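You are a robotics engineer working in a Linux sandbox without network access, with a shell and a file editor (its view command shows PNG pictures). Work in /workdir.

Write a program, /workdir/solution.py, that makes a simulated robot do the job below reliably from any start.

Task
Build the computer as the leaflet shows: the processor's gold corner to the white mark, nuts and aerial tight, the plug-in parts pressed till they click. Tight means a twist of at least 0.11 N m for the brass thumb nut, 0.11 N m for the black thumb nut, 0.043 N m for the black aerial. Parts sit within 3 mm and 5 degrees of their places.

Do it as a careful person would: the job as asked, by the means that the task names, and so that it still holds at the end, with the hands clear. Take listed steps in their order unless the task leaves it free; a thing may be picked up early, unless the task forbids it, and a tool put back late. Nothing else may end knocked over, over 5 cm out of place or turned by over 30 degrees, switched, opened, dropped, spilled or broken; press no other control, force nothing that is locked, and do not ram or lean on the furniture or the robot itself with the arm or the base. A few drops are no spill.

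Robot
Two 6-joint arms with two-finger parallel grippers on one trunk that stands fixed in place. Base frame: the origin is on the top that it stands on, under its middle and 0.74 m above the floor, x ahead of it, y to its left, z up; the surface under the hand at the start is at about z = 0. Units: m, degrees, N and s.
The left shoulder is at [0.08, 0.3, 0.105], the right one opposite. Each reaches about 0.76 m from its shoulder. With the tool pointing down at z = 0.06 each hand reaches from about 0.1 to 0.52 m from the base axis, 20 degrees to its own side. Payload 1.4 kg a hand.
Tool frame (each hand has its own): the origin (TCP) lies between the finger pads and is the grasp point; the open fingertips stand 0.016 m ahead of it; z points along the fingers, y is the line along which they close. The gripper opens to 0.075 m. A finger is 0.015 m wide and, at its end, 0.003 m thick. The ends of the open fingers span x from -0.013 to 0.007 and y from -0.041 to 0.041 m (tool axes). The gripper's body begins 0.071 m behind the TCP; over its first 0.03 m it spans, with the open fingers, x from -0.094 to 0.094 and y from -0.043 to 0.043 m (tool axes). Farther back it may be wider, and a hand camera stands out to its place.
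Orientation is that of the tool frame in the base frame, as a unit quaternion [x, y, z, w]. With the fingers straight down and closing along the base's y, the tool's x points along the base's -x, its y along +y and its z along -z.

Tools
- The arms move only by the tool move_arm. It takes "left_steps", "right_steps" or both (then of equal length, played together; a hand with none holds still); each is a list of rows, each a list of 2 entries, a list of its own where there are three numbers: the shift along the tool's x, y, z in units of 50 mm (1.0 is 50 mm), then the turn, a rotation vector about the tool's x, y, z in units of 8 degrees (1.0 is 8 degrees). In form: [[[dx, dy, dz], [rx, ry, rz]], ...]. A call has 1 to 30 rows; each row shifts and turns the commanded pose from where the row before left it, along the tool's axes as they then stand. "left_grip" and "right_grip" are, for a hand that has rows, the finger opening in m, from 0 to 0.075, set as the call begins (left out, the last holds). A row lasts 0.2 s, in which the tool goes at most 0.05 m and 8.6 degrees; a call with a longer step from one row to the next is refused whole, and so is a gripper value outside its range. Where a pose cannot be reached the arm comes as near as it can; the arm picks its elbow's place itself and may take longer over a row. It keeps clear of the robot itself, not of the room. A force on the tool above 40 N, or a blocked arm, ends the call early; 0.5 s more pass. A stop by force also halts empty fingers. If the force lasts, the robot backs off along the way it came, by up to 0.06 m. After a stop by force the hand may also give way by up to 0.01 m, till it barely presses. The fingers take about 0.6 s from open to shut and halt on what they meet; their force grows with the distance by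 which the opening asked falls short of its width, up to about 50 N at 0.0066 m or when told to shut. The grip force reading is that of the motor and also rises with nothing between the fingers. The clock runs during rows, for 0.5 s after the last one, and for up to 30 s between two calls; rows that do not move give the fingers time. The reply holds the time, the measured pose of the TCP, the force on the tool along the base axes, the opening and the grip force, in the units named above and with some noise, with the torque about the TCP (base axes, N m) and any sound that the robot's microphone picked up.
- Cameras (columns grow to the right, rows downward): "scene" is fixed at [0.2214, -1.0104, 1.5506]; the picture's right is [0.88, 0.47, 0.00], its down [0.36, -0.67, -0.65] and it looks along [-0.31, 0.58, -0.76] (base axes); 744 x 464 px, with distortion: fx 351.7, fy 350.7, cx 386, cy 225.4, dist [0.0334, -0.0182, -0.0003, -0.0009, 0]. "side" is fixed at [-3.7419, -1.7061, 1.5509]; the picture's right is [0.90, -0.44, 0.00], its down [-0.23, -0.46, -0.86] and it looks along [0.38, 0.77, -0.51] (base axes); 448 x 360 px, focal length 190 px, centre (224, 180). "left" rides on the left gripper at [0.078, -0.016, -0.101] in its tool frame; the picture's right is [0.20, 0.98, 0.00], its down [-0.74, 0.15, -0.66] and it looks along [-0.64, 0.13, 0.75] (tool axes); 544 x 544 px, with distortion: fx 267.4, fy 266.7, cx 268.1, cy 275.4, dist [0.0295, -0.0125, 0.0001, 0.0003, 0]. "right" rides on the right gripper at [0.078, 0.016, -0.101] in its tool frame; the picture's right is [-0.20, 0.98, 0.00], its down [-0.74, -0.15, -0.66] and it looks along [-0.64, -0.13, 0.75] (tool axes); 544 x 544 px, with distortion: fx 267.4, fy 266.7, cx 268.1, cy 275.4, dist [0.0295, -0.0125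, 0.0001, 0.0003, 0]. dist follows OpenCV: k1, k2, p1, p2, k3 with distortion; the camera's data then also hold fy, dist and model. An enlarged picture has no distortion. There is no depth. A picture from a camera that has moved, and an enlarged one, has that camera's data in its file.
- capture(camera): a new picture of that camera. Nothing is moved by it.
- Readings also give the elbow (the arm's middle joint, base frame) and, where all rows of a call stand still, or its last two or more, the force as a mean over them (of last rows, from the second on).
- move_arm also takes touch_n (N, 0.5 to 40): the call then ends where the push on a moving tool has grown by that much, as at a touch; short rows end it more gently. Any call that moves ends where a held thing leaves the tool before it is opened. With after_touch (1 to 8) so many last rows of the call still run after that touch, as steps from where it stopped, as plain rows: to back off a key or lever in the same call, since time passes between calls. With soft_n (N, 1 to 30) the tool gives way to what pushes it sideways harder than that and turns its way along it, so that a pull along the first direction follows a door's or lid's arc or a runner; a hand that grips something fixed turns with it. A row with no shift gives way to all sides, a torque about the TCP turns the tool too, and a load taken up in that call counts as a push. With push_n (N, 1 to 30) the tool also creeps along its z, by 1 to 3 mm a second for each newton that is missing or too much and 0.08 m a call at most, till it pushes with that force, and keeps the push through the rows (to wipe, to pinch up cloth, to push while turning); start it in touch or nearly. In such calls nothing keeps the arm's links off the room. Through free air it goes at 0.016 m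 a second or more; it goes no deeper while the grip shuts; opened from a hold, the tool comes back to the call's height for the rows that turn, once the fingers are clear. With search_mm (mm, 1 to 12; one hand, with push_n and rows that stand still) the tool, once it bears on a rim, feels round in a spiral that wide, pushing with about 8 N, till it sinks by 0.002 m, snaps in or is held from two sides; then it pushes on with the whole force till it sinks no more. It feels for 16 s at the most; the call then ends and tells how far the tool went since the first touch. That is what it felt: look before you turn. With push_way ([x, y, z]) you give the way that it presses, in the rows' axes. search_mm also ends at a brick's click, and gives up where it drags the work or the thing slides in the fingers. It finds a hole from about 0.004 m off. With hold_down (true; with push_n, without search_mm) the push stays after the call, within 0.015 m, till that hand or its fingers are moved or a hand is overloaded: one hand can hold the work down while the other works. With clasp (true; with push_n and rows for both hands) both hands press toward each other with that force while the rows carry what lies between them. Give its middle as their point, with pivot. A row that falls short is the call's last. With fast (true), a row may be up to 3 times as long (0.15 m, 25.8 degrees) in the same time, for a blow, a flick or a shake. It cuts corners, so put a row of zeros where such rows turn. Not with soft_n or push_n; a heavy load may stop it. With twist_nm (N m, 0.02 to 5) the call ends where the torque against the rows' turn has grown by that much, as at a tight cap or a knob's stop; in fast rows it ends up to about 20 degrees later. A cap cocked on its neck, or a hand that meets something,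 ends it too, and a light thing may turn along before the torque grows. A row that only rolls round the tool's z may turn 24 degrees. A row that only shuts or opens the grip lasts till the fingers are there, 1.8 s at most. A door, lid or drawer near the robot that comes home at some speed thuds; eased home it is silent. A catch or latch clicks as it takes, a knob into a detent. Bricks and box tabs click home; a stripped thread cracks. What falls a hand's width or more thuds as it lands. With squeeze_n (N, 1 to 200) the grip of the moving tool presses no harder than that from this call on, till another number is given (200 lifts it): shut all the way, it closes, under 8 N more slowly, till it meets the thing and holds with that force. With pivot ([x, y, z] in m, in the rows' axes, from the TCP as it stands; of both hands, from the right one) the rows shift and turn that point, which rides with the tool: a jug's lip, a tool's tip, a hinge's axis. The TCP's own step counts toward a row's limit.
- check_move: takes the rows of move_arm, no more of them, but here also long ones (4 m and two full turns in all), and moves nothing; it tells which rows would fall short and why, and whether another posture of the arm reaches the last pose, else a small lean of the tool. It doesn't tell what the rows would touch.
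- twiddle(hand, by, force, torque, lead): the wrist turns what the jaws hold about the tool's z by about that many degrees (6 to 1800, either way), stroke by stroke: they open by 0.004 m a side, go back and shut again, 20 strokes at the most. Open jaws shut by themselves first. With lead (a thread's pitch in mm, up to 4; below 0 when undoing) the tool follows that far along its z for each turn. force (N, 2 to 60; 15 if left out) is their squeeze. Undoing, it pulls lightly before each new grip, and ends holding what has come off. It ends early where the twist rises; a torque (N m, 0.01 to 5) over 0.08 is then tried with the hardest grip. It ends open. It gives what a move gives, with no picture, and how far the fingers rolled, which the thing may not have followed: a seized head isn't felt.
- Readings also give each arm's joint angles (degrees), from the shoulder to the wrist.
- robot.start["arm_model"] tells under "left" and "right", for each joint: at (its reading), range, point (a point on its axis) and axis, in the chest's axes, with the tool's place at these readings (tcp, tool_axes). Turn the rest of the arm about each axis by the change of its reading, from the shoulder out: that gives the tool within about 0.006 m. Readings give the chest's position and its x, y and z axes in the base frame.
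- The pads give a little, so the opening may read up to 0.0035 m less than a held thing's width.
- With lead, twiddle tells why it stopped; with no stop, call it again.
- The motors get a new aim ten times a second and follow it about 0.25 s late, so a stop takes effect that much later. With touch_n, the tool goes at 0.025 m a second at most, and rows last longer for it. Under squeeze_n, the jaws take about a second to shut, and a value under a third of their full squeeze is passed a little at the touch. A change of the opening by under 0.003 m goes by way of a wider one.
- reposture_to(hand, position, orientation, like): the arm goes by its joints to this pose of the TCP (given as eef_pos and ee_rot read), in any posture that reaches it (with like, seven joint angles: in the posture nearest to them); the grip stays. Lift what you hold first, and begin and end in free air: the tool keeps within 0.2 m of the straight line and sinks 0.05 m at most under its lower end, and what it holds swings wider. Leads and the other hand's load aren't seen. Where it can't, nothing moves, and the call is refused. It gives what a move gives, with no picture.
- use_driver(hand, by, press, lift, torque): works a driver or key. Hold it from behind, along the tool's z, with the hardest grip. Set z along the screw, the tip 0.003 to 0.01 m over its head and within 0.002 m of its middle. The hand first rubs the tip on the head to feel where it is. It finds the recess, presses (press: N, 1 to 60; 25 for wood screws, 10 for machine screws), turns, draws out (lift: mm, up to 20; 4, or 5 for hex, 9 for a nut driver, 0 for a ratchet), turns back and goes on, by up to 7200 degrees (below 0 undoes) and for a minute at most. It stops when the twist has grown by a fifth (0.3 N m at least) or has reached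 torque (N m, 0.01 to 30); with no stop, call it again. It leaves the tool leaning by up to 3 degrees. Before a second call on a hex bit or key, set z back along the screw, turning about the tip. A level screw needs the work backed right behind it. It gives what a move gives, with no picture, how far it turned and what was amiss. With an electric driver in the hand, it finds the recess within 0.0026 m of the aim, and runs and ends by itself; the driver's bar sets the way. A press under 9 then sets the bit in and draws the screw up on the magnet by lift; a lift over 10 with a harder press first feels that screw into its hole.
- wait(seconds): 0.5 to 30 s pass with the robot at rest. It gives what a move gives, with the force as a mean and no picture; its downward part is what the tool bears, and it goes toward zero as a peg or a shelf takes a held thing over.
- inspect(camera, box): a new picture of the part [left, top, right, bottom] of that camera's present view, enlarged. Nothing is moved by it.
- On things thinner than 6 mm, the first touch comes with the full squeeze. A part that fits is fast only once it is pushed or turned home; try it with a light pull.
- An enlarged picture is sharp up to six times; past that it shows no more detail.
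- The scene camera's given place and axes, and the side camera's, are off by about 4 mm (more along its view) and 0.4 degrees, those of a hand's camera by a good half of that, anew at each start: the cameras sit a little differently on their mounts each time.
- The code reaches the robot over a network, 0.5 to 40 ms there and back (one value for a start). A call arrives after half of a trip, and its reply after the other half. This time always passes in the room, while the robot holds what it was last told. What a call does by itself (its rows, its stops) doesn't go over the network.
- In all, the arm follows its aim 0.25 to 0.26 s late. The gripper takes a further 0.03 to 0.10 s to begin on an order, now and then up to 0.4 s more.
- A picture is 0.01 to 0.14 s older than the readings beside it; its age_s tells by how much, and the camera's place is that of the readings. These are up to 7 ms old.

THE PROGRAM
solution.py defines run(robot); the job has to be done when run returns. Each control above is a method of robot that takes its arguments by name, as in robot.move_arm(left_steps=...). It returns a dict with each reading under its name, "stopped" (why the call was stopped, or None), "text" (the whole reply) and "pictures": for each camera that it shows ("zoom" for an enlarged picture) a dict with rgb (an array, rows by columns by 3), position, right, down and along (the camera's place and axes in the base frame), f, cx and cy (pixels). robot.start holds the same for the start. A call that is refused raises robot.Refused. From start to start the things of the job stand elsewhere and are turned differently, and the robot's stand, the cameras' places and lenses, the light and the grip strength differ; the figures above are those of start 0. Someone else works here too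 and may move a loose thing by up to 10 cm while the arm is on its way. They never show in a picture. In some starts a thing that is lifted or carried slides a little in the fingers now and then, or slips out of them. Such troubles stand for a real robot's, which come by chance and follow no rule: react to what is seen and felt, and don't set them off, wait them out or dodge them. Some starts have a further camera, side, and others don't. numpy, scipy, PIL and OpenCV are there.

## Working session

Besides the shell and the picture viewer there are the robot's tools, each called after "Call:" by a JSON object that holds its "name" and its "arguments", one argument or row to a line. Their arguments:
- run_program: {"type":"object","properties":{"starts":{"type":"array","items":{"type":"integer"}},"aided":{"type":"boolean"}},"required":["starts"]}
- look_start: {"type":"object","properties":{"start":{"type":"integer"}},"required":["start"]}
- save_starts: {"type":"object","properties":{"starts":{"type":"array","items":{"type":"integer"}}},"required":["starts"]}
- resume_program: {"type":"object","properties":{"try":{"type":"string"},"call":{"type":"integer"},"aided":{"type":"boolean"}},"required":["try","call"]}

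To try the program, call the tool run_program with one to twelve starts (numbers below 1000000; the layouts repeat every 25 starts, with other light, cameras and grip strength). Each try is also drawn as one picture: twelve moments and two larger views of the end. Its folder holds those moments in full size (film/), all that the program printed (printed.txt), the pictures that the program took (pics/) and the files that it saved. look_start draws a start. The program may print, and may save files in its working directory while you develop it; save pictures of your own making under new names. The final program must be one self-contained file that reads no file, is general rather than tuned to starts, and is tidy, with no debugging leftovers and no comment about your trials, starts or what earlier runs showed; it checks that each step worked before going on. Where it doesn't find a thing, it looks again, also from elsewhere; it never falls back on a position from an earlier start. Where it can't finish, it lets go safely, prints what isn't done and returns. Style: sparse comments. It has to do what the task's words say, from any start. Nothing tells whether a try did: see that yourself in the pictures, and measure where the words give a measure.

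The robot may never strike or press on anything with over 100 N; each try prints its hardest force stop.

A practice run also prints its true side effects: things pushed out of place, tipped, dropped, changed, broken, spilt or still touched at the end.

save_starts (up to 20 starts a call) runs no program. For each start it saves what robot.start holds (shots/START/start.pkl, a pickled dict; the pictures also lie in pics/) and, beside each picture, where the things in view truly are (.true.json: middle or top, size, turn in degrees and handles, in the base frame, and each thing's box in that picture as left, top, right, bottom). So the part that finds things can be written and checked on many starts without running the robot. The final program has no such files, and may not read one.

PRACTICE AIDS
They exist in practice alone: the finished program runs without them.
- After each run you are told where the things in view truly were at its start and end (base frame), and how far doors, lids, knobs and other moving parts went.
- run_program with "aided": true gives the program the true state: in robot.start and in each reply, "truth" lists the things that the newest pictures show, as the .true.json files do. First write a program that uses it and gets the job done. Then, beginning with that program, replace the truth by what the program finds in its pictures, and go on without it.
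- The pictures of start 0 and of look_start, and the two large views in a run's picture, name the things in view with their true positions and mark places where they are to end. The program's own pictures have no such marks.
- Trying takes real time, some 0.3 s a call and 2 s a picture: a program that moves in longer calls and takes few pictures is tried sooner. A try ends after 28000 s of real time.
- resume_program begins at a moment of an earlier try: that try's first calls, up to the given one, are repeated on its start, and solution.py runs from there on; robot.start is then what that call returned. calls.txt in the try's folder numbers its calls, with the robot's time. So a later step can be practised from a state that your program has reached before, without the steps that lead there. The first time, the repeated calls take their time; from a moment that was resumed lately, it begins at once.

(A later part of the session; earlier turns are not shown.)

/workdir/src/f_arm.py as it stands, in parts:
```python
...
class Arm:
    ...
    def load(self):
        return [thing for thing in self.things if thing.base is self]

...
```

Call:
{"name": "run_program", "arguments": {
  "starts": [300,301,302,303,304,305,306,307,308,309,310,311]
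}}

```text
start 300: the program ran to its end; ended at 1815 s after 1442 calls; force stops 0; side effects: none; picture: runs/043_start300/film.png
truly, at the start (base frame, m): main board middle [0.425, 0.275, 0.05], turned -89.0 degrees; processor middle [0.291, 0.465, 0.018], turned -21.0 degrees; heat sink middle [0.16, 0.122, 0.02], turned -23.0 degrees; memory stick middle [0.404, -0.196, 0.025], turned -93.0 degrees; disk drive middle [0.464, -0.304, 0.058], turned -93.0 degrees; memory stick middle [0.402, -0.232, 0.025], turned -93.0 degrees; disk drive middle [0.422, -0.301, 0.058], turned -93.0 degrees; cooling fan middle [0.246, 0.332, 0.008], turned -88.0 degrees; network card middle [0.374, -0.298, 0.039], turned -93.0 degrees; orange boot stick middle [0.336, -0.27, 0.034], turned -93.0 degrees; black aerial middle [0.333, -0.32, 0.058], turned -93.0 degrees; board rest middle [0.425, 0.275, 0.011], turned -89.0 degrees; parts stand middle [0.4, -0.262, 0.013], turned -93.0 degrees; pink block middle [0.291, 0.465, 0.008], turned -111.0 degrees; computer frame middle [0.35, 0.0, 0.016], turned -90.0 degrees; masking tape middle [0.66, 0.5, 0.013], turned -90.0 degrees
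truly, at the end (base frame, m): main board middle [0.35, 0.055, 0.046], turned -90.0 degrees; heat sink middle [0.351, 0.084, 0.048], turned 89.0 degrees; power supply middle [0.392, -0.097, 0.032], turned -90.0 degrees; brass thumb nut middle [0.273, 0.132, 0.027], turned -62.0 degrees; black thumb nut middle [0.307, 0.083, 0.068], turned 150.0 degrees; disk drive middle [0.27, -0.098, 0.059], turned -90.0 degrees; brass thumb nut middle [0.427, -0.022, 0.027], turned 161.0 degrees; black thumb nut middle [0.393, 0.083, 0.068], turned -176.0 degrees; disk drive middle [0.308, -0.098, 0.059], turned -90.0 degrees; cooling fan middle [0.351, 0.084, 0.069], turned -180.0 degrees; orange boot stick middle [0.423, 0.085, 0.069], turned -89.0 degrees; black aerial middle [0.422, 0.053, 0.098], turned -40.0 degrees; parts stand middle [0.4, -0.262, 0.013], turned -93.0 degrees; board rest middle [0.425, 0.275, 0.011], turned -89.0 degrees
The computer is built.

start 301: the program ran to its end; ended at 1789 s after 1232 calls; force stops 0; side effects: none; picture: runs/043_start301/film.png
truly, at the start (base frame, m): main board middle [0.415, 0.258, 0.05], turned -88.0 degrees; processor middle [0.356, 0.468, 0.018], turned 26.0 degrees; heat sink middle [0.13, 0.171, 0.02], turned -34.0 degrees; power supply middle [0.16, -0.19, 0.023], turned -22.0 degrees; brass thumb nut middle [0.285, -0.271, 0.008], turned -108.0 degrees; black thumb nut middle [0.212, -0.363, 0.008], turned -62.0 degrees; memory stick middle [0.417, -0.219, 0.025], turned -85.0 degrees; disk drive middle [0.491, -0.317, 0.058], turned -85.0 degrees; brass thumb nut middle [0.215, -0.303, 0.008], turned -113.0 degrees; black thumb nut middle [0.289, -0.416, 0.008], turned -112.0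 degrees; memory stick middle [0.42, -0.255, 0.025], turned -85.0 degrees; disk drive middle [0.45, -0.32, 0.058], turned -85.0 degrees; cooling fan middle [0.231, 0.251, 0.008], turned -92.0 degrees; network card middle [0.402, -0.324, 0.039], turned -85.0 degrees; orange boot stick middle [0.36, -0.302, 0.034], turned -85.0 degrees; black aerial middle [0.364, -0.352, 0.058], turned -85.0 degrees
truly, at the end (base frame, m): main board middle [0.35, 0.055, 0.046], turned -90.0 degrees; heat sink middle [0.35, 0.084, 0.048], turned -91.0 degrees; power supply middle [0.392, -0.097, 0.032], turned -90.0 degrees; brass thumb nut middle [0.273, 0.132, 0.027], turned -135.0 degrees; black thumb nut middle [0.307, 0.083, 0.068], turned -145.0 degrees; memory stick middle [0.354, 0.025, 0.037], turned -90.0 degrees; disk drive middle [0.27, -0.098, 0.059], turned -90.0 degrees; brass thumb nut middle [0.427, -0.022, 0.027], turned 43.0 degrees; black thumb nut middle [0.393, 0.083, 0.068], turned -156.0 degrees; memory stick middle [0.354, 0.0, 0.037], turned -90.0 degrees; disk drive middle [0.308, -0.098, 0.059], turned -90.0 degrees; cooling fan middle [0.35, 0.084, 0.069], turned 0.0 degrees; network card middle [0.267, 0.062, 0.051], turned -90.0 degrees; orange boot stick middle [0.422, 0.085, 0.07], turned -90.0 degrees; black aerial middle [0.422, 0.053, 0.098], turned -40.0 degrees; pink block middle [0.356, 0.468, 0.008], turned -64.0 degrees
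The computer is built.

start 302: the program ran to its end; ended at 2784 s after 1713 calls; force stops 0; side effects: none; picture: runs/043_start302/film.png
truly, at the start (base frame, m): main board middle [0.393, 0.286, 0.05], turned -93.0 degrees; processor middle [0.443, 0.437, 0.018], turned 5.0 degrees; power supply middle [0.178, -0.188, 0.023], turned -5.0 degrees; memory stick middle [0.418, -0.238, 0.025], turned -94.0 degrees; disk drive middle [0.478, -0.346, 0.058], turned -94.0 degrees; brass thumb nut middle [0.325, -0.46, 0.008], turned -90.0 degrees; black thumb nut middle [0.373, -0.434, 0.008], turned -84.0 degrees; memory stick middle [0.416, -0.274, 0.025], turned -94.0 degrees; disk drive middle [0.436, -0.343, 0.058], turned -94.0 degrees; network card middle [0.388, -0.339, 0.039], turned -94.0 degrees; orange boot stick middle [0.35, -0.311, 0.034], turned -94.0 degrees; black aerial middle [0.347, -0.361, 0.058], turned -94.0 degrees; board rest middle [0.393, 0.286, 0.011], turned -93.0 degrees; parts stand middle [0.414, -0.303, 0.013], turned -94.0 degrees; pink block middle [0.443, 0.437, 0.008], turned -85.0 degrees; computer frame middle [0.35, 0.0, 0.016], turned -90.0 degrees
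truly, at the end (base frame, m): main board middle [0.35, 0.054, 0.046], turned -90.0 degrees; heat sink middle [0.351, 0.083, 0.048], turned 90.0 degrees; power supply middle [0.392, -0.098, 0.032], turned -90.0 degrees; brass thumb nut middle [0.427, -0.022, 0.027], turned -87.0 degrees; black thumb nut middle [0.307, 0.082, 0.068], turned 23.0 degrees; disk drive middle [0.27, -0.098, 0.059], turned -89.0 degrees; brass thumb nut middle [0.273, 0.132, 0.027], turned -24.0 degrees; black thumb nut middle [0.393, 0.082, 0.068], turned -167.0 degrees; disk drive middle [0.308, -0.098, 0.059], turned -90.0 degrees; cooling fan middle [0.351, 0.083, 0.069], turned 180.0 degrees; network card middle [0.267, 0.061, 0.051], turned -90.0 degrees; orange boot stick middle [0.421, 0.085, 0.07], turned -89.0 degrees; black aerial middle [0.422, 0.052, 0.098], turned -11.0 degrees; board rest middle [0.393, 0.286, 0.011], turned -93.0 degrees; parts stand middle [0.414, -0.303, 0.013], turned -94.0 degrees; pink block middle [0.443, 0.437, 0.008], turned -85.0 degrees
Trying again, as the brass nut slipped out of the fingers.
The computer is built.

start 303: the program ran to its end; ended at 1682 s after 1201 calls; force stops 0; side effects: none; picture: runs/043_start303/film.png
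truly, at the start (base frame, m): main board middle [0.428, 0.267, 0.05], turned -85.0 degrees; processor middle [0.385, 0.468, 0.018], turned -3.0 degrees; heat sink middle [0.142, 0.14, 0.02], turned -19.0 degrees; power supply middle [0.243, -0.234, 0.023], turned 8.0 degrees; memory stick middle [0.409, -0.223, 0.025], turned -83.0 degrees; disk drive middle [0.488, -0.318, 0.058], turned -83.0 degrees; black thumb nut middle [0.288, -0.437, 0.008], turned -74.0 degrees; memory stick middle [0.414, -0.259, 0.025], turned -83.0 degrees; disk drive middle [0.446, -0.323, 0.058], turned -83.0 degrees; cooling fan middle [0.305, 0.411, 0.008], turned -74.0 degrees; network card middle [0.399, -0.328, 0.039], turned -83.0 degrees; orange boot stick middle [0.356, -0.309, 0.034], turned -83.0 degrees; black aerial middle [0.362, -0.358, 0.058], turned -83.0 degrees; board rest middle [0.428, 0.267, 0.011], turned -85.0 degrees; parts stand middle [0.418, -0.288, 0.013], turned -83.0 degrees; pink block middle [0.385, 0.468, 0.008], turned -93.0 degrees
truly, at the end (base frame, m): main board middle [0.35, 0.055, 0.046], turned -90.0 degrees; heat sink middle [0.351, 0.083, 0.048], turned 90.0 degrees; power supply middle [0.391, -0.098, 0.032], turned -90.0 degrees; brass thumb nut middle [0.427, -0.022, 0.027], turned 127.0 degrees; black thumb nut middle [0.307, 0.083, 0.068], turned -67.0 degrees; disk drive middle [0.27, -0.098, 0.059], turned -89.0 degrees; brass thumb nut middle [0.273, 0.132, 0.027], turned 72.0 degrees; black thumb nut middle [0.393, 0.083, 0.068], turned -111.0 degrees; disk drive middle [0.308, -0.098, 0.059], turned -90.0 degrees; cooling fan middle [0.351, 0.083, 0.069], turned -90.0 degrees; network card middle [0.267, 0.061, 0.051],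 turned -90.0 degrees; orange boot stick middle [0.422, 0.085, 0.069], turned -89.0 degrees; black aerial middle [0.422, 0.053, 0.098], turned -41.0 degrees; pink block middle [0.385, 0.468, 0.008], turned -93.0 degrees; parts stand middle [0.416, -0.289, 0.013], turned -83.0 degrees; board rest middle [0.428, 0.267, 0.011], turned -85.0 degrees
The computer is built.

start 304: the program ran to its end; ended at 1737 s after 1415 calls; force stops 0; side effects: none; picture: runs/043_start304/film.png
truly, at the start (base frame, m): main board middle [0.393, 0.271, 0.05], turned -90.0 degrees; processor middle [0.36, 0.431, 0.018], turned 35.0 degrees; black thumb nut middle [0.291, -0.352, 0.008], turned -86.0 degrees; memory stick middle [0.422, -0.216, 0.025], turned -93.0 degrees; disk drive middle [0.483, -0.323, 0.058], turned -93.0 degrees; black thumb nut middle [0.387, -0.445, 0.008], turned -111.0 degrees; memory stick middle [0.42, -0.252, 0.025], turned -93.0 degrees; disk drive middle [0.441, -0.321, 0.058], turned -93.0 degrees; cooling fan middle [0.228, 0.379, 0.008], turned -84.0 degrees; network card middle [0.393, -0.317, 0.039], turned -93.0 degrees; orange boot stick middle [0.354, -0.29, 0.034], turned -93.0 degrees; black aerial middle [0.352, -0.34, 0.058], turned -93.0 degrees; board rest middle [0.393, 0.271, 0.011], turned -90.0 degrees; parts stand middle [0.419, -0.282, 0.013], turned -93.0 degrees; pink block middle [0.36, 0.431, 0.008], turned -55.0 degrees; computer frame middle [0.35, 0.0, 0.016], turned -90.0 degrees
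truly, at the end (base frame, m): main board middle [0.35, 0.054, 0.046], turned -90.0 degrees; heat sink middle [0.351, 0.083, 0.048], turned 89.0 degrees; power supply middle [0.391, -0.098, 0.032], turned -90.0 degrees; brass thumb nut middle [0.427, -0.022, 0.027], turned 50.0 degrees; black thumb nut middle [0.307, 0.082, 0.068], turned -35.0 degrees; disk drive middle [0.27, -0.098, 0.059], turned -90.0 degrees; brass thumb nut middle [0.272, 0.132, 0.027], turned -136.0 degrees; black thumb nut middle [0.393, 0.083, 0.068], turned -104.0 degrees; disk drive middle [0.308, -0.098, 0.059], turned -90.0 degrees; cooling fan middle [0.351, 0.083, 0.069], turned 179.0 degrees; network card middle [0.268, 0.061, 0.051], turned -90.0 degrees; orange boot stick middle [0.421, 0.085, 0.07], turned -90.0 degrees; black aerial middle [0.422, 0.053, 0.098], turned -56.0 degrees; pink block middle [0.36, 0.431, 0.008], turned -55.0 degrees; board rest middle [0.393, 0.271, 0.011], turned -90.0 degrees; parts stand middle [0.416, -0.282, 0.013], turned -93.0 degrees
The computer is built.

start 305: the program ran to its end; ended at 1550 s after 1084 calls; force stops 0; side effects: none; picture: runs/043_start305/film.png
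truly, at the start (base frame, m): main board middle [0.437, 0.279, 0.05], turned -88.0 degrees; processor middle [0.305, 0.458, 0.018], turned 0.0 degrees; heat sink middle [0.139, 0.171, 0.02], turned 2.0 degrees; power supply middle [0.158, -0.193, 0.023], turned 35.0 degrees; memory stick middle [0.395, -0.214, 0.025], turned -78.0 degrees; disk drive middle [0.481, -0.302, 0.058], turned -78.0 degrees; black thumb nut middle [0.292, -0.443, 0.008], turned -82.0 degrees; memory stick middle [0.402, -0.249, 0.025], turned -78.0 degrees; disk drive middle [0.44, -0.311, 0.058], turned -78.0 degrees; cooling fan middle [0.255, 0.347, 0.008], turned -65.0 degrees; network card middle [0.393, -0.319, 0.039], turned -78.0 degrees; orange boot stick middle [0.348, -0.303, 0.034], turned -78.0 degrees; black aerial middle [0.359, -0.352, 0.058], turned -78.0 degrees; parts stand middle [0.409, -0.278, 0.013], turned -78.0 degrees; pink block middle [0.305, 0.458, 0.008], turned -90.0 degrees; computer frame middle [0.35, 0.0, 0.016], turned -90.0 degrees
truly, at the end (base frame, m): main board middle [0.35, 0.055, 0.046], turned -90.0 degrees; heat sink middle [0.351, 0.083, 0.048], turned 90.0 degrees; power supply middle [0.391, -0.099, 0.032], turned -90.0 degrees; brass thumb nut middle [0.427, -0.022, 0.027], turned 62.0 degrees; black thumb nut middle [0.307, 0.083, 0.068], turned -28.0 degrees; disk drive middle [0.27, -0.098, 0.059], turned -90.0 degrees; brass thumb nut middle [0.273, 0.132, 0.027], turned 91.0 degrees; black thumb nut middle [0.393, 0.083, 0.068], turned -131.0 degrees; cooling fan middle [0.351, 0.083, 0.069], turned 0.0 degrees; network card middle [0.268, 0.062, 0.051], turned -89.0 degrees; orange boot stick middle [0.422, 0.085, 0.069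], turned -89.0 degrees; black aerial middle [0.422, 0.053, 0.098], turned 34.0 degrees; pink block middle [0.305, 0.458, 0.008], turned -90.0 degrees; parts stand middle [0.406, -0.278, 0.013], turned -78.0 degrees; board rest middle [0.437, 0.279, 0.011], turned -88.0 degrees
The computer is built.

start 306: the program ran to its end; ended at 1580 s after 1121 calls; force stops 0; side effects: none; picture: runs/043_start306/film.png
truly, at the start (base frame, m): main board middle [0.403, 0.266, 0.05], turned -95.0 degrees; processor middle [0.451, 0.421, 0.018], turned -32.0 degrees; heat sink middle [0.201, 0.226, 0.02], turned 22.0 degrees; power supply middle [0.154, -0.232, 0.023], turned -9.0 degrees; memory stick middle [0.409, -0.212, 0.025], turned -85.0 degrees; disk drive middle [0.484, -0.309, 0.058], turned -85.0 degrees; memory stick middle [0.412, -0.248, 0.025], turned -85.0 degrees; disk drive middle [0.443, -0.313, 0.058], turned -85.0 degrees; cooling fan middle [0.182, 0.363, 0.008], turned -99.0 degrees; network card middle [0.395, -0.317, 0.039], turned -85.0 degrees; orange boot stick middle [0.353, -0.296, 0.034], turned -85.0 degrees; black aerial middle [0.357, -0.345, 0.058], turned -85.0 degrees; board rest middle [0.403, 0.266, 0.011], turned -95.0 degrees; parts stand middle [0.415, -0.278, 0.013], turned -85.0 degrees; pink block middle [0.451, 0.421, 0.008], turned -122.0 degrees; leaflet middle [0.648, 0.104, 0.133], turned -94.0 degrees
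truly, at the end (base frame, m): main board middle [0.35, 0.054, 0.046], turned -90.0 degrees; heat sink middle [0.351, 0.083, 0.048], turned 90.0 degrees; power supply middle [0.391, -0.099, 0.032], turned -90.0 degrees; brass thumb nut middle [0.273, 0.132, 0.027], turned -140.0 degrees; black thumb nut middle [0.307, 0.082, 0.068], turned -158.0 degrees; disk drive middle [0.27, -0.098, 0.059], turned -90.0 degrees; brass thumb nut middle [0.427, -0.022, 0.027], turned -132.0 degrees; black thumb nut middle [0.393, 0.082, 0.068], turned -145.0 degrees; memory stick middle [0.354, -0.001, 0.037], turned -90.0 degrees; disk drive middle [0.308, -0.098, 0.059], turned -89.0 degrees; cooling fan middle [0.351, 0.083, 0.069], turned 180.0 degrees; orange boot stick middle [0.421, 0.085, 0.07], turned -89.0 degrees; black aerial middle [0.422, 0.052, 0.098], turned -10.0 degrees; pink block middle [0.451, 0.421, 0.008], turned -122.0 degrees; parts stand middle [0.412, -0.278, 0.013], turned -85.0 degrees; board rest middle [0.403, 0.266, 0.011], turned -95.0 degrees
The computer is built.

start 307: the program ran to its end; ended at 1625 s after 1169 calls; force stops 0; side effects: none; picture: runs/043_start307/film.png
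truly, at the start (base frame, m): main board middle [0.397, 0.277, 0.05], turned -88.0 degrees; processor middle [0.429, 0.43, 0.018], turned 9.0 degrees; heat sink middle [0.187, 0.233, 0.02], turned 30.0 degrees; power supply middle [0.232, -0.231, 0.023], turned 6.0 degrees; memory stick middle [0.398, -0.232, 0.025], turned -73.0 degrees; disk drive middle [0.492, -0.311, 0.058], turned -73.0 degrees; black thumb nut middle [0.279, -0.398, 0.008], turned -110.0 degrees; memory stick middle [0.409, -0.266, 0.025], turned -73.0 degrees; disk drive middle [0.452, -0.324, 0.058], turned -73.0 degrees; cooling fan middle [0.197, 0.369, 0.008], turned -108.0 degrees; network card middle [0.406, -0.337, 0.039], turned -73.0 degrees; orange boot stick middle [0.36, -0.325, 0.034], turned -73.0 degrees; black aerial middle [0.375, -0.373, 0.058], turned -73.0 degrees; board rest middle [0.397, 0.277, 0.011], turned -88.0 degrees; parts stand middle [0.418, -0.295, 0.013], turned -73.0 degrees; pink block middle [0.429, 0.43, 0.008], turned -81.0 degrees
truly, at the end (base frame, m): main board middle [0.35, 0.055, 0.046], turned -90.0 degrees; heat sink middle [0.351, 0.083, 0.048], turned 90.0 degrees; power supply middle [0.393, -0.097, 0.032], turned -90.0 degrees; brass thumb nut middle [0.273, 0.132, 0.027], turned -27.0 degrees; black thumb nut middle [0.307, 0.083, 0.068], turned 153.0 degrees; disk drive middle [0.27, -0.098, 0.059], turned -90.0 degrees; brass thumb nut middle [0.427, -0.022, 0.027], turned -52.0 degrees; black thumb nut middle [0.393, 0.083, 0.068], turned -145.0 degrees; disk drive middle [0.308, -0.098, 0.059], turned -89.0 degrees; cooling fan middle [0.351, 0.083, 0.069], turned -90.0 degrees; network card middle [0.268, 0.062, 0.051], turned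 -90.0 degrees; orange boot stick middle [0.422, 0.086, 0.069], turned -89.0 degrees; black aerial middle [0.422, 0.053, 0.098], turned 4.0 degrees; pink block middle [0.429, 0.429, 0.008], turned -81.0 degrees; board rest middle [0.397, 0.277, 0.011], turned -88.0 degrees; parts stand middle [0.417, -0.294, 0.013], turned -73.0 degrees
Trying again, as the left arm cannot reach that far.
The computer is built.

start 308: the program ran to its end; ended at 1606 s after 1159 calls; force stops 0; side effects: none; picture: runs/043_start308/film.png
truly, at the start (base frame, m): main board middle [0.426, 0.277, 0.05], turned -88.0 degrees; processor middle [0.312, 0.466, 0.018], turned -25.0 degrees; memory stick middle [0.41, -0.239, 0.025], turned -94.0 degrees; disk drive middle [0.469, -0.348, 0.058], turned -94.0 degrees; black thumb nut middle [0.344, -0.441, 0.008], turned -125.0 degrees; memory stick middle [0.408, -0.275, 0.025], turned -94.0 degrees; disk drive middle [0.427, -0.345, 0.058], turned -94.0 degrees; network card middle [0.38, -0.341, 0.039], turned -94.0 degrees; orange boot stick middle [0.341, -0.313, 0.034], turned -94.0 degrees; black aerial middle [0.338, -0.363, 0.058], turned -94.0 degrees; parts stand middle [0.406, -0.305, 0.013], turned -94.0 degrees; board rest middle [0.426, 0.277, 0.011], turned -88.0 degrees; pink block middle [0.312, 0.466, 0.008], turned -115.0 degrees; computer frame middle [0.35, 0.0, 0.016], turned -90.0 degrees; leaflet middle [0.636, -0.08, 0.133], turned -89.0 degrees; masking tape middle [0.66, 0.5, 0.013], turned -90.0 degrees
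truly, at the end (base frame, m): main board middle [0.35, 0.055, 0.046], turned -90.0 degrees; heat sink middle [0.351, 0.083, 0.048], turned 89.0 degrees; power supply middle [0.391, -0.098, 0.032], turned -90.0 degrees; brass thumb nut middle [0.427, -0.022, 0.027], turned 46.0 degrees; black thumb nut middle [0.307, 0.083, 0.068], turned -40.0 degrees; disk drive middle [0.27, -0.098, 0.059], turned -90.0 degrees; brass thumb nut middle [0.273, 0.132, 0.027], turned 52.0 degrees; black thumb nut middle [0.393, 0.083, 0.068], turned -180.0 degrees; disk drive middle [0.308, -0.098, 0.059], turned -90.0 degrees; cooling fan middle [0.351, 0.083, 0.068], turned 0.0 degrees; orange boot stick middle [0.422, 0.085, 0.069], turned -90.0 degrees; black aerial middle [0.422, 0.053, 0.098], turned -56.0 degrees; pink block middle [0.312, 0.466, 0.008], turned -115.0 degrees; parts stand middle [0.405, -0.305, 0.013], turned -94.0 degrees; board rest middle [0.426, 0.277, 0.011], turned -88.0 degrees
The computer is built.

start 309: the program ran to its end; ended at 1600 s after 1099 calls; force stops 0; side effects: none; picture: runs/043_start309/film.png
truly, at the start (base frame, m): main board middle [0.401, 0.262, 0.05], turned -81.0 degrees; processor middle [0.246, 0.452, 0.018], turned -31.0 degrees; heat sink middle [0.212, 0.245, 0.02], turned -33.0 degrees; power supply middle [0.165, -0.131, 0.023], turned 4.0 degrees; brass thumb nut middle [0.135, -0.339, 0.008], turned -61.0 degrees; memory stick middle [0.428, -0.226, 0.025], turned -95.0 degrees; disk drive middle [0.485, -0.335, 0.058], turned -95.0 degrees; brass thumb nut middle [0.357, -0.419, 0.008], turned -57.0 degrees; memory stick middle [0.425, -0.262, 0.025], turned -95.0 degrees; disk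 drive middle [0.443, -0.331, 0.058], turned -95.0 degrees; cooling fan middle [0.245, 0.36, 0.008], turned -83.0 degrees; network card middle [0.396, -0.326, 0.039], turned -95.0 degrees; orange boot stick middle [0.358, -0.298, 0.034], turned -95.0 degrees; black aerial middle [0.353, -0.348, 0.058], turned -95.0 degrees; parts stand middle [0.422, -0.291, 0.013], turned -95.0 degrees; pink block middle [0.246, 0.452, 0.008], turned -121.0 degrees
truly, at the end (base frame, m): main board middle [0.35, 0.056, 0.046], turned -90.0 degrees; heat sink middle [0.35, 0.084, 0.048], turned 90.0 degrees; power supply middle [0.391, -0.099, 0.032], turned -90.0 degrees; brass thumb nut middle [0.427, -0.022, 0.027], turned -53.0 degrees; black thumb nut middle [0.307, 0.083, 0.068], turned 175.0 degrees; memory stick middle [0.354, 0.026, 0.037], turned -90.0 degrees; disk drive middle [0.27, -0.098, 0.059], turned -90.0 degrees; brass thumb nut middle [0.272, 0.132, 0.027], turned -11.0 degrees; black thumb nut middle [0.393, 0.084, 0.068], turned -148.0 degrees; memory stick middle [0.354, 0.001, 0.037], turned -90.0 degrees; disk drive middle [0.308, -0.098, 0.059], turned -90.0 degrees; cooling fan middle [0.35, 0.084, 0.069], turned -180.0 degrees; network card middle [0.267, 0.062, 0.051], turned -90.0 degrees; orange boot stick middle [0.422, 0.086, 0.069], turned -90.0 degrees; black aerial middle [0.422, 0.054, 0.098], turned -6.0 degrees; pink block middle [0.245, 0.452, 0.008], turned -121.0 degrees
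The computer is built.

start 310: the program ran to its end; ended at 2165 s after 1550 calls; force stops 0; side effects: none; picture: runs/043_start310/film.png
truly, at the start (base frame, m): main board middle [0.416, 0.265, 0.05], turned -82.0 degrees; processor middle [0.386, 0.453, 0.018], turned 4.0 degrees; heat sink middle [0.168, 0.205, 0.02], turned 35.0 degrees; power supply middle [0.185, -0.174, 0.023], turned 1.0 degrees; memory stick middle [0.411, -0.258, 0.025], turned -93.0 degrees; disk drive middle [0.471, -0.365, 0.058], turned -93.0 degrees; black thumb nut middle [0.28, -0.376, 0.008], turned -100.0 degrees; memory stick middle [0.409, -0.294, 0.025], turned -93.0 degrees; disk drive middle [0.43, -0.363, 0.058], turned -93.0 degrees; cooling fan middle [0.208, 0.383, 0.008], turned -79.0 degrees; network card middle [0.382, -0.36, 0.039], turned -93.0 degrees; orange boot stick middle [0.343, -0.333, 0.034], turned -93.0 degrees; black aerial middle [0.34, -0.383, 0.058], turned -93.0 degrees; parts stand middle [0.407, -0.324, 0.013], turned -93.0 degrees; pink block middle [0.386, 0.453, 0.008], turned -86.0 degrees; computer frame middle [0.35, 0.0, 0.016], turned -90.0 degrees
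truly, at the end (base frame, m): main board middle [0.35, 0.055, 0.046], turned -90.0 degrees; heat sink middle [0.168, 0.205, 0.02], turned 35.0 degrees; power supply middle [0.147, -0.539, 0.023], turned 20.0 degrees; brass thumb nut middle [0.11, -0.271, 0.008], turned -111.0 degrees; black thumb nut middle [0.273, -0.276, 0.008], turned -112.0 degrees; memory stick middle [0.411, -0.258, 0.025], turned -93.0 degrees; disk drive middle [0.471, -0.365, 0.058], turned -93.0 degrees; brass thumb nut middle [0.272, 0.132, 0.027], turned 94.0 degrees; black thumb nut middle [0.28, -0.376, 0.008], turned -100.0 degrees; memory stick middle [0.409, -0.294, 0.025], turned -93.0 degrees; disk drive middle [0.43, -0.363, 0.058], turned -93.0 degrees; cooling fan middle [0.208, 0.383, 0.008], turned -79.0 degrees; network card middle [0.382, -0.36, 0.039], turned -93.0 degrees; orange boot stick middle [0.343, -0.333, 0.034], turned -93.0 degrees; black aerial middle [0.34, -0.383, 0.058], turned -93.0 degrees; board rest middle [0.416, 0.265, 0.011], turned -82.0 degrees
Trying again, as there is no way to grip the brass nut.
Trying again, as there is no way to grip the brass nut.
Trying again, as there is no way to grip the brass nut.
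Trying again, as there is no way to grip the brass nut.
Stopped, as there is no way to grip the brass nut. Not done: brass nut B, processor, heat sink, far black nut, near black nut, tightening the far black nut, power supply, fan, first memory stick, second memory stick, first disk, second disk, network card, boot stick, aerial.

start 311: the program ran to its end; ended at 1668 s after 1135 calls; force stops 0; side effects: none; picture: runs/043_start311/film.png
truly, at the start (base frame, m): main board middle [0.416, 0.272, 0.05], turned -102.0 degrees; processor middle [0.351, 0.459, 0.018], turned 25.0 degrees; heat sink middle [0.145, 0.198, 0.02], turned 4.0 degrees; power supply middle [0.268, -0.234, 0.023], turned 19.0 degrees; memory stick middle [0.42, -0.187, 0.025], turned -91.0 degrees; disk drive middle [0.485, -0.292, 0.058], turned -91.0 degrees; memory stick middle [0.42, -0.223, 0.025], turned -91.0 degrees; disk drive middle [0.443, -0.291, 0.058], turned -91.0 degrees; cooling fan middle [0.251, 0.36, 0.008], turned -87.0 degrees; network card middle [0.396, -0.29, 0.039], turned -91.0 degrees; orange boot stick middle [0.356, -0.264, 0.034], turned -91.0 degrees; black aerial middle [0.355, -0.314, 0.058], turned -91.0 degrees; board rest middle [0.416, 0.272, 0.011], turned -102.0 degrees; parts stand middle [0.42, -0.253, 0.013], turned -91.0 degrees; pink block middle [0.351, 0.459, 0.008], turned -65.0 degrees; computer frame middle [0.35, 0.0, 0.016], turned -90.0 degrees
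truly, at the end (base frame, m): main board middle [0.35, 0.055, 0.046], turned -90.0 degrees; heat sink middle [0.351, 0.083, 0.048], turned -90.0 degrees; power supply middle [0.391, -0.099, 0.032], turned -90.0 degrees; brass thumb nut middle [0.427, -0.022, 0.027], turned -115.0 degrees; black thumb nut middle [0.307, 0.083, 0.068], turned -3.0 degrees; disk drive middle [0.27, -0.098, 0.059], turned -90.0 degrees; brass thumb nut middle [0.273, 0.132, 0.027], turned -144.0 degrees; black thumb nut middle [0.393, 0.083, 0.068], turned -160.0 degrees; disk drive middle [0.308, -0.098, 0.059], turned -90.0 degrees; cooling fan middle [0.351, 0.083, 0.069], turned -90.0 degrees; network card middle [0.268, 0.062, 0.051], turned -90.0 degrees; orange boot stick middle [0.422, 0.085, 0.069], turned -90.0 degrees; black aerial middle [0.422, 0.053, 0.098], turned -25.0 degrees; board rest middle [0.416, 0.272, 0.011], turned -102.0 degrees; parts stand middle [0.416, -0.254, 0.013], turned -91.0 degrees
The computer is built.
```

```bash
cd /workdir && ls runs/043_start310 && ls runs/043_start310/pics | wc -l && ls runs/043_start310/pics | grep scene | head -60 && grep -h "brass" runs/*start110/printed.txt runs/*start210/printed.txt | head; ls shots | head -40
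```

```text
calls.txt
film
film.png
pics
printed.txt
solution.py
464
000_scene.json
000_scene.png
0
1
10
11
12
13
14
15
16
17
18
19
2
20
21
22
23
24
3
4
5
6
7
8
9
```

View /workdir/runs/043_start310/film.png

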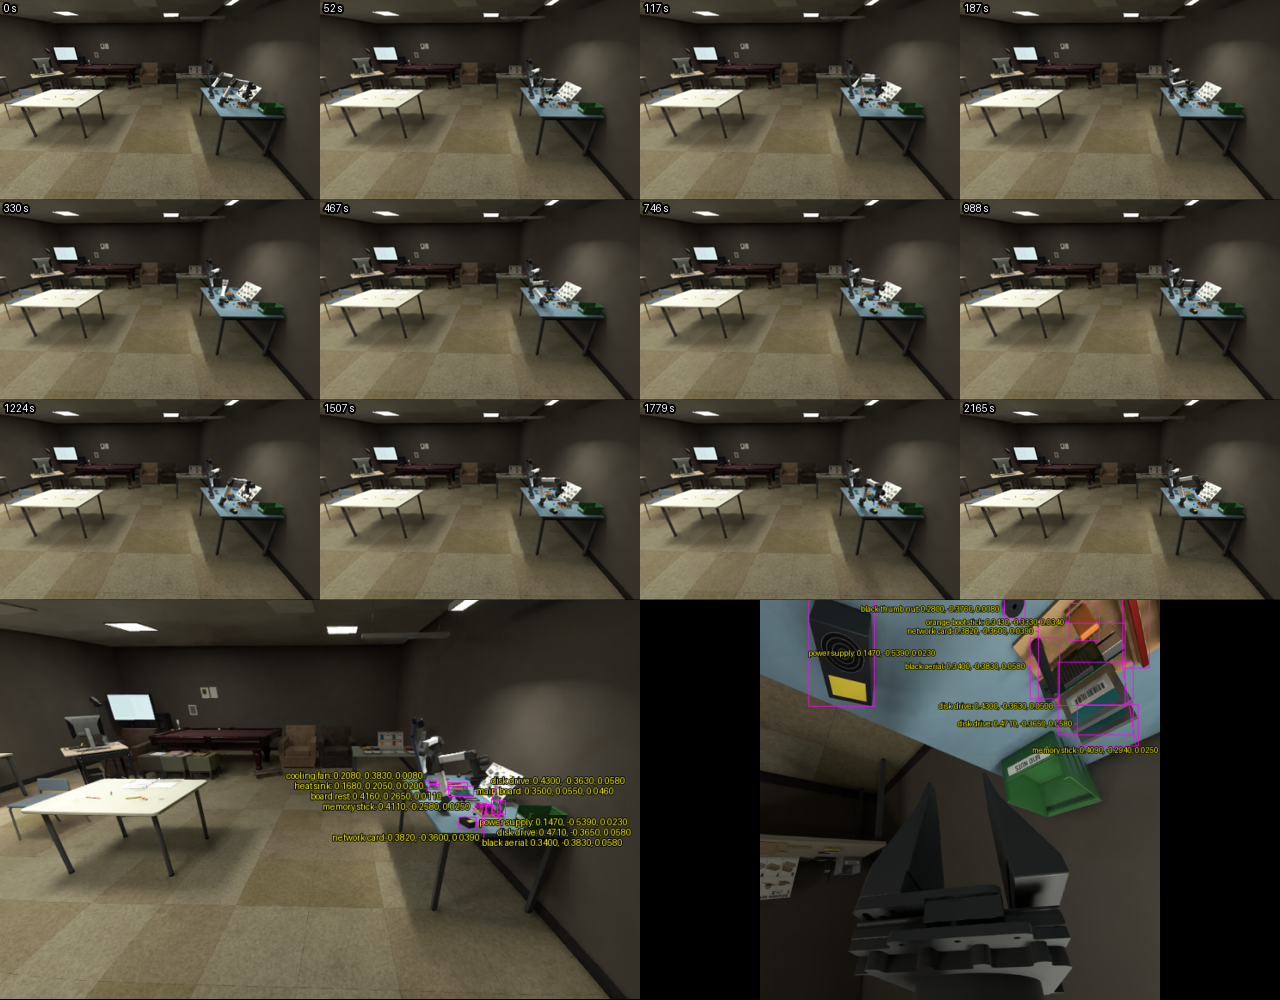

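```bash
cd /workdir && python - <<'E'
import json,glob
for f in glob.glob('shots/10/pics/*.true.json'):
    d=json.load(open(f))
    items = d if isinstance(d,list) else d.get('things',d)
    for t in items:
        if 'nut' in str(t.get('name','')): print(f[-20:],t)
E
grep -h "TRUE" runs/*start210/log.txt runs/*start110/log.txt 2>/dev/null | head -5; ls -d runs/*start110 runs/*start210 runs/*start10 runs/*start135 runs/*start35 2>/dev/null; head -60 runs/043_start310/calls.txt | cut -c1-140; cat py; ls dev
```

```text
s/000_side.true.json {'name': 'black thumb nut', 'centre': [0.28, -0.376, 0.008], 'size': [0.021, 0.021, 0.015], 'yaw': -100.0, 'tilt': 0, 'foot_top_z': [0.0, 0.015]}
/000_scene.true.json {'name': 'black thumb nut', 'centre': [0.28, -0.376, 0.008], 'size': [0.021, 0.021, 0.015], 'yaw': -100.0, 'tilt': 0, 'foot_top_z': [0.0, 0.015]}
/000_right.true.json {'name': 'black thumb nut', 'centre': [0.28, -0.376, 0.008], 'size': [0.021, 0.021, 0.015], 'yaw': -100.0, 'tilt': 0, 'foot_top_z': [0.0, 0.015], 'box': [45, -3, 87, 11]}
s/000_left.true.json {'name': 'black thumb nut', 'centre': [0.28, -0.376, 0.008], 'size': [0.021, 0.021, 0.015], 'yaw': -100.0, 'tilt': 0, 'foot_top_z': [0.0, 0.015]}
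[140] TRUE  (349 54 66) yaw -90.0 tilt 1 (36 96) 
[159] TRUE  (351 56 46) yaw -90.0 tilt 0 (18 74) 
[185] TRUE  (275 133 44) yaw 138.0 tilt 0 (37 52) 
[197] TRUE  (273 132 31) yaw 138.0 tilt 0 (24 39) 
[266] TRUE 2325 (273 132 27) yaw 100.0 tilt 0 (20 35) 
runs/023_start10
runs/024_start10
runs/025_start10
runs/026_start10
runs/035_start110
runs/037_start135
runs/038_start210
1 0.2 s check_move
2 2.3 s move_arm
3 4.0 s move_arm
4 4.0 s inspect
5 4.1 s check_move
6 6.1 s move_arm
7 6.1 s capture
8 6.1 s check_move
9 8.3 s move_arm
10 8.3 s capture
11 8.4 s check_move
12 11.3 s move_arm
13 11.3 s capture
14 11.4 s check_move
15 14.1 s move_arm
16 14.1 s capture
17 14.2 s check_move
18 17.5 s move_arm
19 17.5 s capture
20 17.6 s check_move
21 20.1 s move_arm
22 20.2 s capture
23 20.5 s check_move
24 22.7 s move_arm
25 22.7 s capture
26 22.8 s check_move
27 26.1 s move_arm
28 26.2 s capture
29 26.3 s check_move
30 31.4 s move_arm
31 31.5 s capture
32 31.6 s check_move
33 35.5 s move_arm
34 35.6 s capture
35 35.7 s check_move
36 41.0 s move_arm
37 41.1 s check_move
38 43.2 s move_arm
39 45.0 s move_arm
40 45.0 s inspect
41 45.1 s check_move
42 47.0 s move_arm
43 47.0 s capture
44 47.1 s check_move
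45 49.2 s move_arm
46 49.2 s capture
47 49.3 s check_move
48 52.2 s move_arm
49 52.3 s capture
50 52.3 s check_move
51 55.1 s move_arm
52 55.1 s capture
53 55.2 s check_move
54 58.5 s move_arm
55 58.5 s capture
56 58.6 s check_move
57 61.0 s move_arm
58 61.0 s capture
59 61.4 s check_move
60 63.3 s move_arm
#!/bin/bash
# run stdin with dev utils loaded
cd /workdir/dev; (echo "from u import *"; cat) > /workdir/dev/_tmp$$.py; python /workdir/dev/_tmp$$.py "$@"; rm /workdir/dev/_tmp$$.py
_e.py
b_cpu.py
b_cpu2.py
base0.py
base1.py
build.py
ck
cover.py
ed.py
errfit.py
errfit2.py
errfit3.py
final.py
fm.py
g_board.py
g_finger.py
g_frame.py
g_parts.py
g_stand.py
gb.py
kin0.py
lg
lint.py
logger.py
mont.py
obs.py
pr.py
sm
t1.py
t2.py
t3.py
t4.py
t_bias.py
t_choose.py
t_col.py
t_crowd.py
t_dbg.py
t_enter.py
t_entry.py
t_est.py
t_exam.py
t_find.py
t_fit.py
t_fric.py
t_hand.py
t_hunt.py
t_ident.py
t_plan.py
t_sight.py
t_slide.py
t_slide2.py
t_survey.py
u.py
x_drop.py
x_fetch.py
x_flip.py
x_hand.py
x_nut.py
x_opts.py
x_self.py
x_tumble.py
```

```bash
cd /workdir && grep -h "nut" runs/035_start110/log.txt runs/037_start135/log.txt runs/026_start10/log.txt | grep -i "survey\|find\|examine\|fail\|retry" | cut -c1-220 | head -30; cat dev/u.py | head -120; cat dev/mont.py
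```

```text
[474] RETRY the brass nut was let fall 
[489] find brass nut 0.61 614 (357.51 -266.47 16.08 73.1 66.28 -71.49)
[501] examine brass nut 0.7 679 (356.26 -266.21 19.2 72.34 67.22 -70.29)
[520] find brass nut 0.63 569 (356.8 -266.68 17.21 41.99 -96.65 95.36)
[532] examine brass nut 0.67 676 (356.67 -266.2 19.15 85.46 37.7 -41.58)
[556] find brass nut 0.62 629 (357.72 -266.84 15.51 49.15 96.88 -98.55)
[568] examine brass nut 0.68 726 (356.31 -266.37 19.23 82.83 -41.88 37.51)
[588] find brass nut 0.63 612 (357.26 -266.25 16.14 84.19 39.66 -42.87)
[600] examine brass nut 0.7 742 (356.33 -266.22 19.26 85.88 -31.43 26.82)
[619] find brass nut 0.64 607 (357.62 -266.61 14.6 44.22 -95.06 93.04)
[631] examine brass nut 0.66 665 (356.39 -266.25 19.37 86.15 -30.83 26.16)
[650] find brass nut 0.65 669 (357.64 -266.3 15.43 44.32 -95.24 92.89)
[662] examine brass nut 0.68 675 (356.46 -266.31 18.91 86.22 -30.74 26.23)
[681] find brass nut 0.56 357 (358.76 -278.98 6.59 -23.31 4.28 133.08)
[693] examine brass nut 0.4 471 (366.05 -276.3 12.2 -75.11 -76.47 60.13)
[693] find brass nut 0.32 585 (355.93 -274.7 19.44 -16.41 -20.42 44.2)
[705] find brass nut 0.62 546 (356.46 -266.75 16.77 31.56 -105.85 106.82)
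[717] examine brass nut 0.65 673 (356.3 -266.26 19.08 88.16 25.54 -29.74)
[736] find brass nut 0.63 615 (357.35 -266.28 15.89 12.61 124.23 -123.46)
[748] examine brass nut 0.65 674 (356.36 -266.29 19.31 62.8 -77.32 73.46)
[754] RETRY the brass nut could not be picked up 
[777] find brass nut 0.66 503 (356.01 -284.85 16.34 -82.36 33.76 31.9)
[789] examine brass nut 0.68 567 (355.04 -286.21 19.23 -85.21 -35.12 -39.47)
[810] RETRY something is in the way at the brass nut 
[813] FAILED something is in the way at the brass nut
import pickle,cv2,numpy as np,glob
def load(run):
    L=pickle.load(open(glob.glob(f'/workdir/runs/{run}*/log.pkl')[0],'rb'))
    for e in L:
        if 'png' in e: e['cam']['rgb']=cv2.imdecode(e['png'],1)[...,::-1].copy()
    return L
def show(ims,out='a',cols=3,labels=None,scale=1,gamma=1):
    h=max(i.shape[0] for i in ims);w=max(i.shape[1] for i in ims);cols=min(cols,len(ims))
    W=np.zeros((h*((len(ims)+cols-1)//cols),w*cols,3),np.uint8)
    for k,i in enumerate(ims):
        i=np.ascontiguousarray(i).copy()
        if i.ndim==2: i=np.dstack([i]*3).copy()
        if gamma!=1: i=(255*(i/255.)**gamma).astype(np.uint8)
        if labels is not None: cv2.putText(i,str(labels[k]),(3,14),0,0.5,(255,255,0),1)
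        W[h*(k//cols):h*(k//cols)+i.shape[0],w*(k%cols):w*(k%cols)+i.shape[1]]=i
    if scale!=1: W=cv2.resize(W,None,fx=scale,fy=scale,interpolation=cv2.INTER_AREA if scale<1 else cv2.INTER_CUBIC)
    cv2.imwrite(f'/workdir/tmp/{out}.png',W[...,::-1])
for _f in sorted(glob.glob('/workdir/src/[a-y]_*.py')): exec(compile(open(_f).read(),_f,'exec'))
np.set_printoptions(suppress=True,linewidth=200,precision=3)
def camT(c): return pose(c['position'],Rotation.from_matrix(np.array([c['right'],c['down'],c['along']]).T).as_matrix())
def V(e): return View(e['cam'],camT(e['cam']))
def draw(v,items,k=1,gamma=.8,crop=None):
    im=cv2.resize((255*(v.rgb/255.)**gamma).astype(np.uint8),None,fx=k,fy=k,interpolation=cv2.INTER_CUBIC)
    for n,(s,p) in enumerate(items):
        pts,_=v.outline(s,p,[Thing('',it[0],local=it[1]) for m,it in enumerate(items) if m!=n])
        for x,y in (v.project(apply(p,pts))+.5)*k-.5:
            cv2.circle(im,(int(x*16),int(y*16)),10,[(255,0,0),(255,0,255),(0,255,0),(255,255,0),(0,255,255)][n%5],-1,cv2.LINE_AA,4)
    return im
def rectify(v,place,z,x0,x1,y0,y1,k=6,grid=10,axes='xy',gamma=.7):
    a,b=np.meshgrid(np.arange(x0,x1,1/k),np.arange(y1,y0,-1/k))
    P={'xy':np.dstack([a,b,z+0*a]),'xz':np.dstack([a,z+0*a,b]),'yz':np.dstack([z+0*a,a,b])}[axes]
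    px=v.project(apply(place,P*MM)).astype(np.float32)
    im=cv2.remap((255*(v.rgb/255.)**gamma).astype(np.uint8),px,None,cv2.INTER_CUBIC); o=im.copy()
    for x in range(int(np.ceil(x0/grid)*grid),int(x1),grid): cv2.line(o,(int((x-x0)*k),0),(int((x-x0)*k),9999),(255,255,0),1)
    for y in range(int(np.ceil(y0/grid)*grid),int(y1),grid): cv2.line(o,(0,int((y1-y)*k)),(9999,int((y1-y)*k)),(255,255,0),1)
    im=cv2.addWeighted(im,.7,o,.3,0)
    for x in range(int(np.ceil(x0/grid)*grid),int(x1),grid): cv2.putText(im,str(x),(int((x-x0)*k)+1,im.shape[0]-3),0,.4,(255,0,0),1)
    for y in range(int(np.ceil(y0/grid)*grid),int(y1),grid): cv2.putText(im,str(y),(1,int((y1-y)*k)-2),0,.4,(255,0,0),1)
    return im
def truth(e,name,n=0):
    t=[t for t in e['truth'] if t['name']==name][n]
    return at(t['centre'][0]*1000,t['centre'][1]*1000,t['foot_top_z'][0]*1000,t['yaw']+90)
def tw(t): return np.r_[t[:3]/MM,t[3:]/DEG].round(2)
def tri(obs):
    A=np.zeros((3,3));b=np.zeros(3);rs=[]
    for v,place,px in obs:
        c=inv(place)@v.camera; r=unit(c[:3,:3]@np.r_[(np.array(px)-v.centre)/v.focal,1]); M=np.eye(3)-np.outer(r,r);A+=M;b+=M@c[:3,3];rs.append((M,c[:3,3]))
    p=np.linalg.solve(A,b); return (p/MM).round(1),np.round([np.linalg.norm(M@(p-c))/MM for M,c in rs],1)
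def visible(v,shape,place,others=()):
    eye=(inv(place)@v.camera)[:3,3]; points=shape.edges(eye)
    keep=np.flatnonzero(v.shows(v.project(apply(place,points))))
    keep=keep[~shape.hides(eye,points[keep],-0.04*MM)]
    for other,op in others:
        into=inv(op)@place; keep=keep[~other.hides(apply(into,eye),apply(into,points[keep]),0.4*MM)]
    return keep,eye
def bundle(make,par,groups,fixed=(),reaches=(2,1.2,.8,.5,.3,0,0),sig=2.0,arg=False,quiet=False):
    """groups: dicts with views, place, anchor, prior, others(optional, relative to place)"""
    names=[k for k in par if k not in fixed]; p0=dict(par); n=len(names)
    for reach in reaches:
        cache={}
        def shapes(v):
            key=getattr(v,'arg',None) if arg else None
            if key not in cache:
                mk=(lambda p:make(p,key)) if arg else make
                cache[key]=(mk(par),[mk({**par,k:par[k]+1e-5}) for k in names])
            return cache[key]
        data=[]
        for g in groups:
            parts=[]
            for v in g['views']:
                S,D=shapes(v)
                keep,eye=visible(v,S,g['place'],g.get('others',()))
                if len(keep)<3: continue
                pts=S.edges(eye)[keep]; px,nr=v.normals(g['place'],pts,S.tangents[keep])
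                depth=np.median(apply(inv(v.camera)@g['place'],pts)[:,2]); span=float(np.clip(reach*MM*v.focal[0]/depth,2.5,60))
                J=v.jacobian(g['place'],pts,nr)
                G=np.array([((d.edges(eye)[keep]-pts)/1e-5*J[:,:3]).sum(1) for d in D]).T
                parts.append((*v.steps(px,nr,int(span)+2),J,G,np.full(len(pts),span/2)))
            data.append([np.concatenate(x) for x in zip(*parts)])
        dp=np.zeros(n); tws=[np.zeros(6) for g in groups]
        for shrink in .85**np.arange(8):
            H=np.eye(n)/sig**2; b=np.array([p0[k]-par[k] for k in names])/sig**2; st=[]
            for g,(off,w,J,G,wd),t in zip(groups,data,tws):
                aim,tr=match(off,w,J@t+G@dp,np.maximum(wd*shrink,.8)); g['share']=np.mean(tr>.4); g['rms']=np.sqrt(np.sum(tr*(aim-J@t-G@dp)**2)/tr.sum()); tr=tr/1.5**2
                A=(J.T*tr)@J+g['prior']; g['info']=A; a=J.T@(tr*aim)+g['prior']@twist_between(g['place'],g['anchor']); B=(J.T*tr)@G
                Ai=np.linalg.inv(A); H+=(G.T*tr)@G-B.T@Ai@B; b+=G.T@(tr*aim)-B.T@Ai@a; st.append((Ai,a,B))
            dp=np.linalg.solve(H,b); tws=[Ai@(a-B@dp) for Ai,a,B in st]
        for k,d in zip(names,dp): par[k]+=d
        for g,t in zip(groups,tws): g['place']=nudged(g['place'],t)
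    sd=np.sqrt(np.diag(np.linalg.inv(H)))
    if not quiet:
        print(', '.join(f'{k}={par[k]:.2f}'+(f'(±{s:.1f})' if s>.15 else '') for k,s in zip(names,sd)))
        print('share',np.round([g['share'] for g in groups],2)[:30],'rms',np.round(np.mean([g['rms'] for g in groups]),2))
    return par
NOM={s:pose([.0782,-k*.0162,-.1003],Rotation.from_matrix(np.array([[k*.2028,.9792,0],[-.7385,k*.1527,-.6566],[-.643,k*.1336,.7542]]).T).as_matrix()) for s,k in (('left',1),('right',-1))}
def loadv(run):
    L=load(run); M=dict(NOM)
    for side in M:
        es=[e for e in L if e['tag']=='finger' and e['side']==side]
        if es: M[side]=inv(fit_edges([View(es[3]['cam'],np.eye(4))],finger_shape(es[3]['opening']),inv(NOM[side]),spread(2,2,2,.25,.25,.25),7).place)
    for e in L:
        e['v']=V(e); e['mount']=M[e['side']]; e['v'].mask_hand(M[e['side']],e['opening'])
    return L
def find(L,name,n=0):
    out={}
    for e in L:
        for t in e['truth']:
            if t['name']==name: out[tuple(t['centre'])]=at(t['centre'][0]*1000,t['centre'][1]*1000,t['foot_top_z'][0]*1000,t['yaw']+90)
    return list(out.values())[n] if n is not None else list(out.values())
def pairs(L,tag):
    es=[e for e in L if e['tag']==tag]
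    return [(a,b) for a,b in zip(es[::2],es[1::2])]
def stream(path):
    out=[]
    with open(path,'rb') as f:
        while True:
            try: out.append(pickle.load(f))
            except EOFError: return out
def rundir(run): return sorted(glob.glob(f'/workdir/runs/{run}'))[-1]
def calls(run): return stream(rundir(run)+'/calls.pkl')
import sys
from PIL import Image, ImageDraw
def mont(files,out,cols=3,rot=False,size=None):
    ims=[Image.open(f).convert('RGB') for f in files]
    if size: ims=[i.resize((size,int(size*i.height/i.width)),Image.LANCZOS) for i in ims]
    w=max(i.width for i in ims);h=max(i.height for i in ims)
    cols=min(cols,len(ims))
    W=Image.new('RGB',(w*cols,h*((len(ims)+cols-1)//cols)))
    for k,i in enumerate(ims):
        if rot==1: i=i.rotate(180)
        if rot!=2: ImageDraw.Draw(i).text((3,3),files[k].split('/')[-1],fill=(255,255,0))
        W.paste(i,(w*(k%cols),h*(k//cols)))
    if rot==2: W=W.rotate(180)
    W.save(out)
if __name__=='__main__':
    import argparse
    a=argparse.ArgumentParser();a.add_argument('f',nargs='+');a.add_argument('-c',type=int,default=3);a.add_argument('-r',type=int,default=0);a.add_argument('-s',type=int);a.add_argument('-o',default='/workdir/tmp/a.png')
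    a=a.parse_args();mont(a.f,a.o,a.c,a.r,a.s)
```

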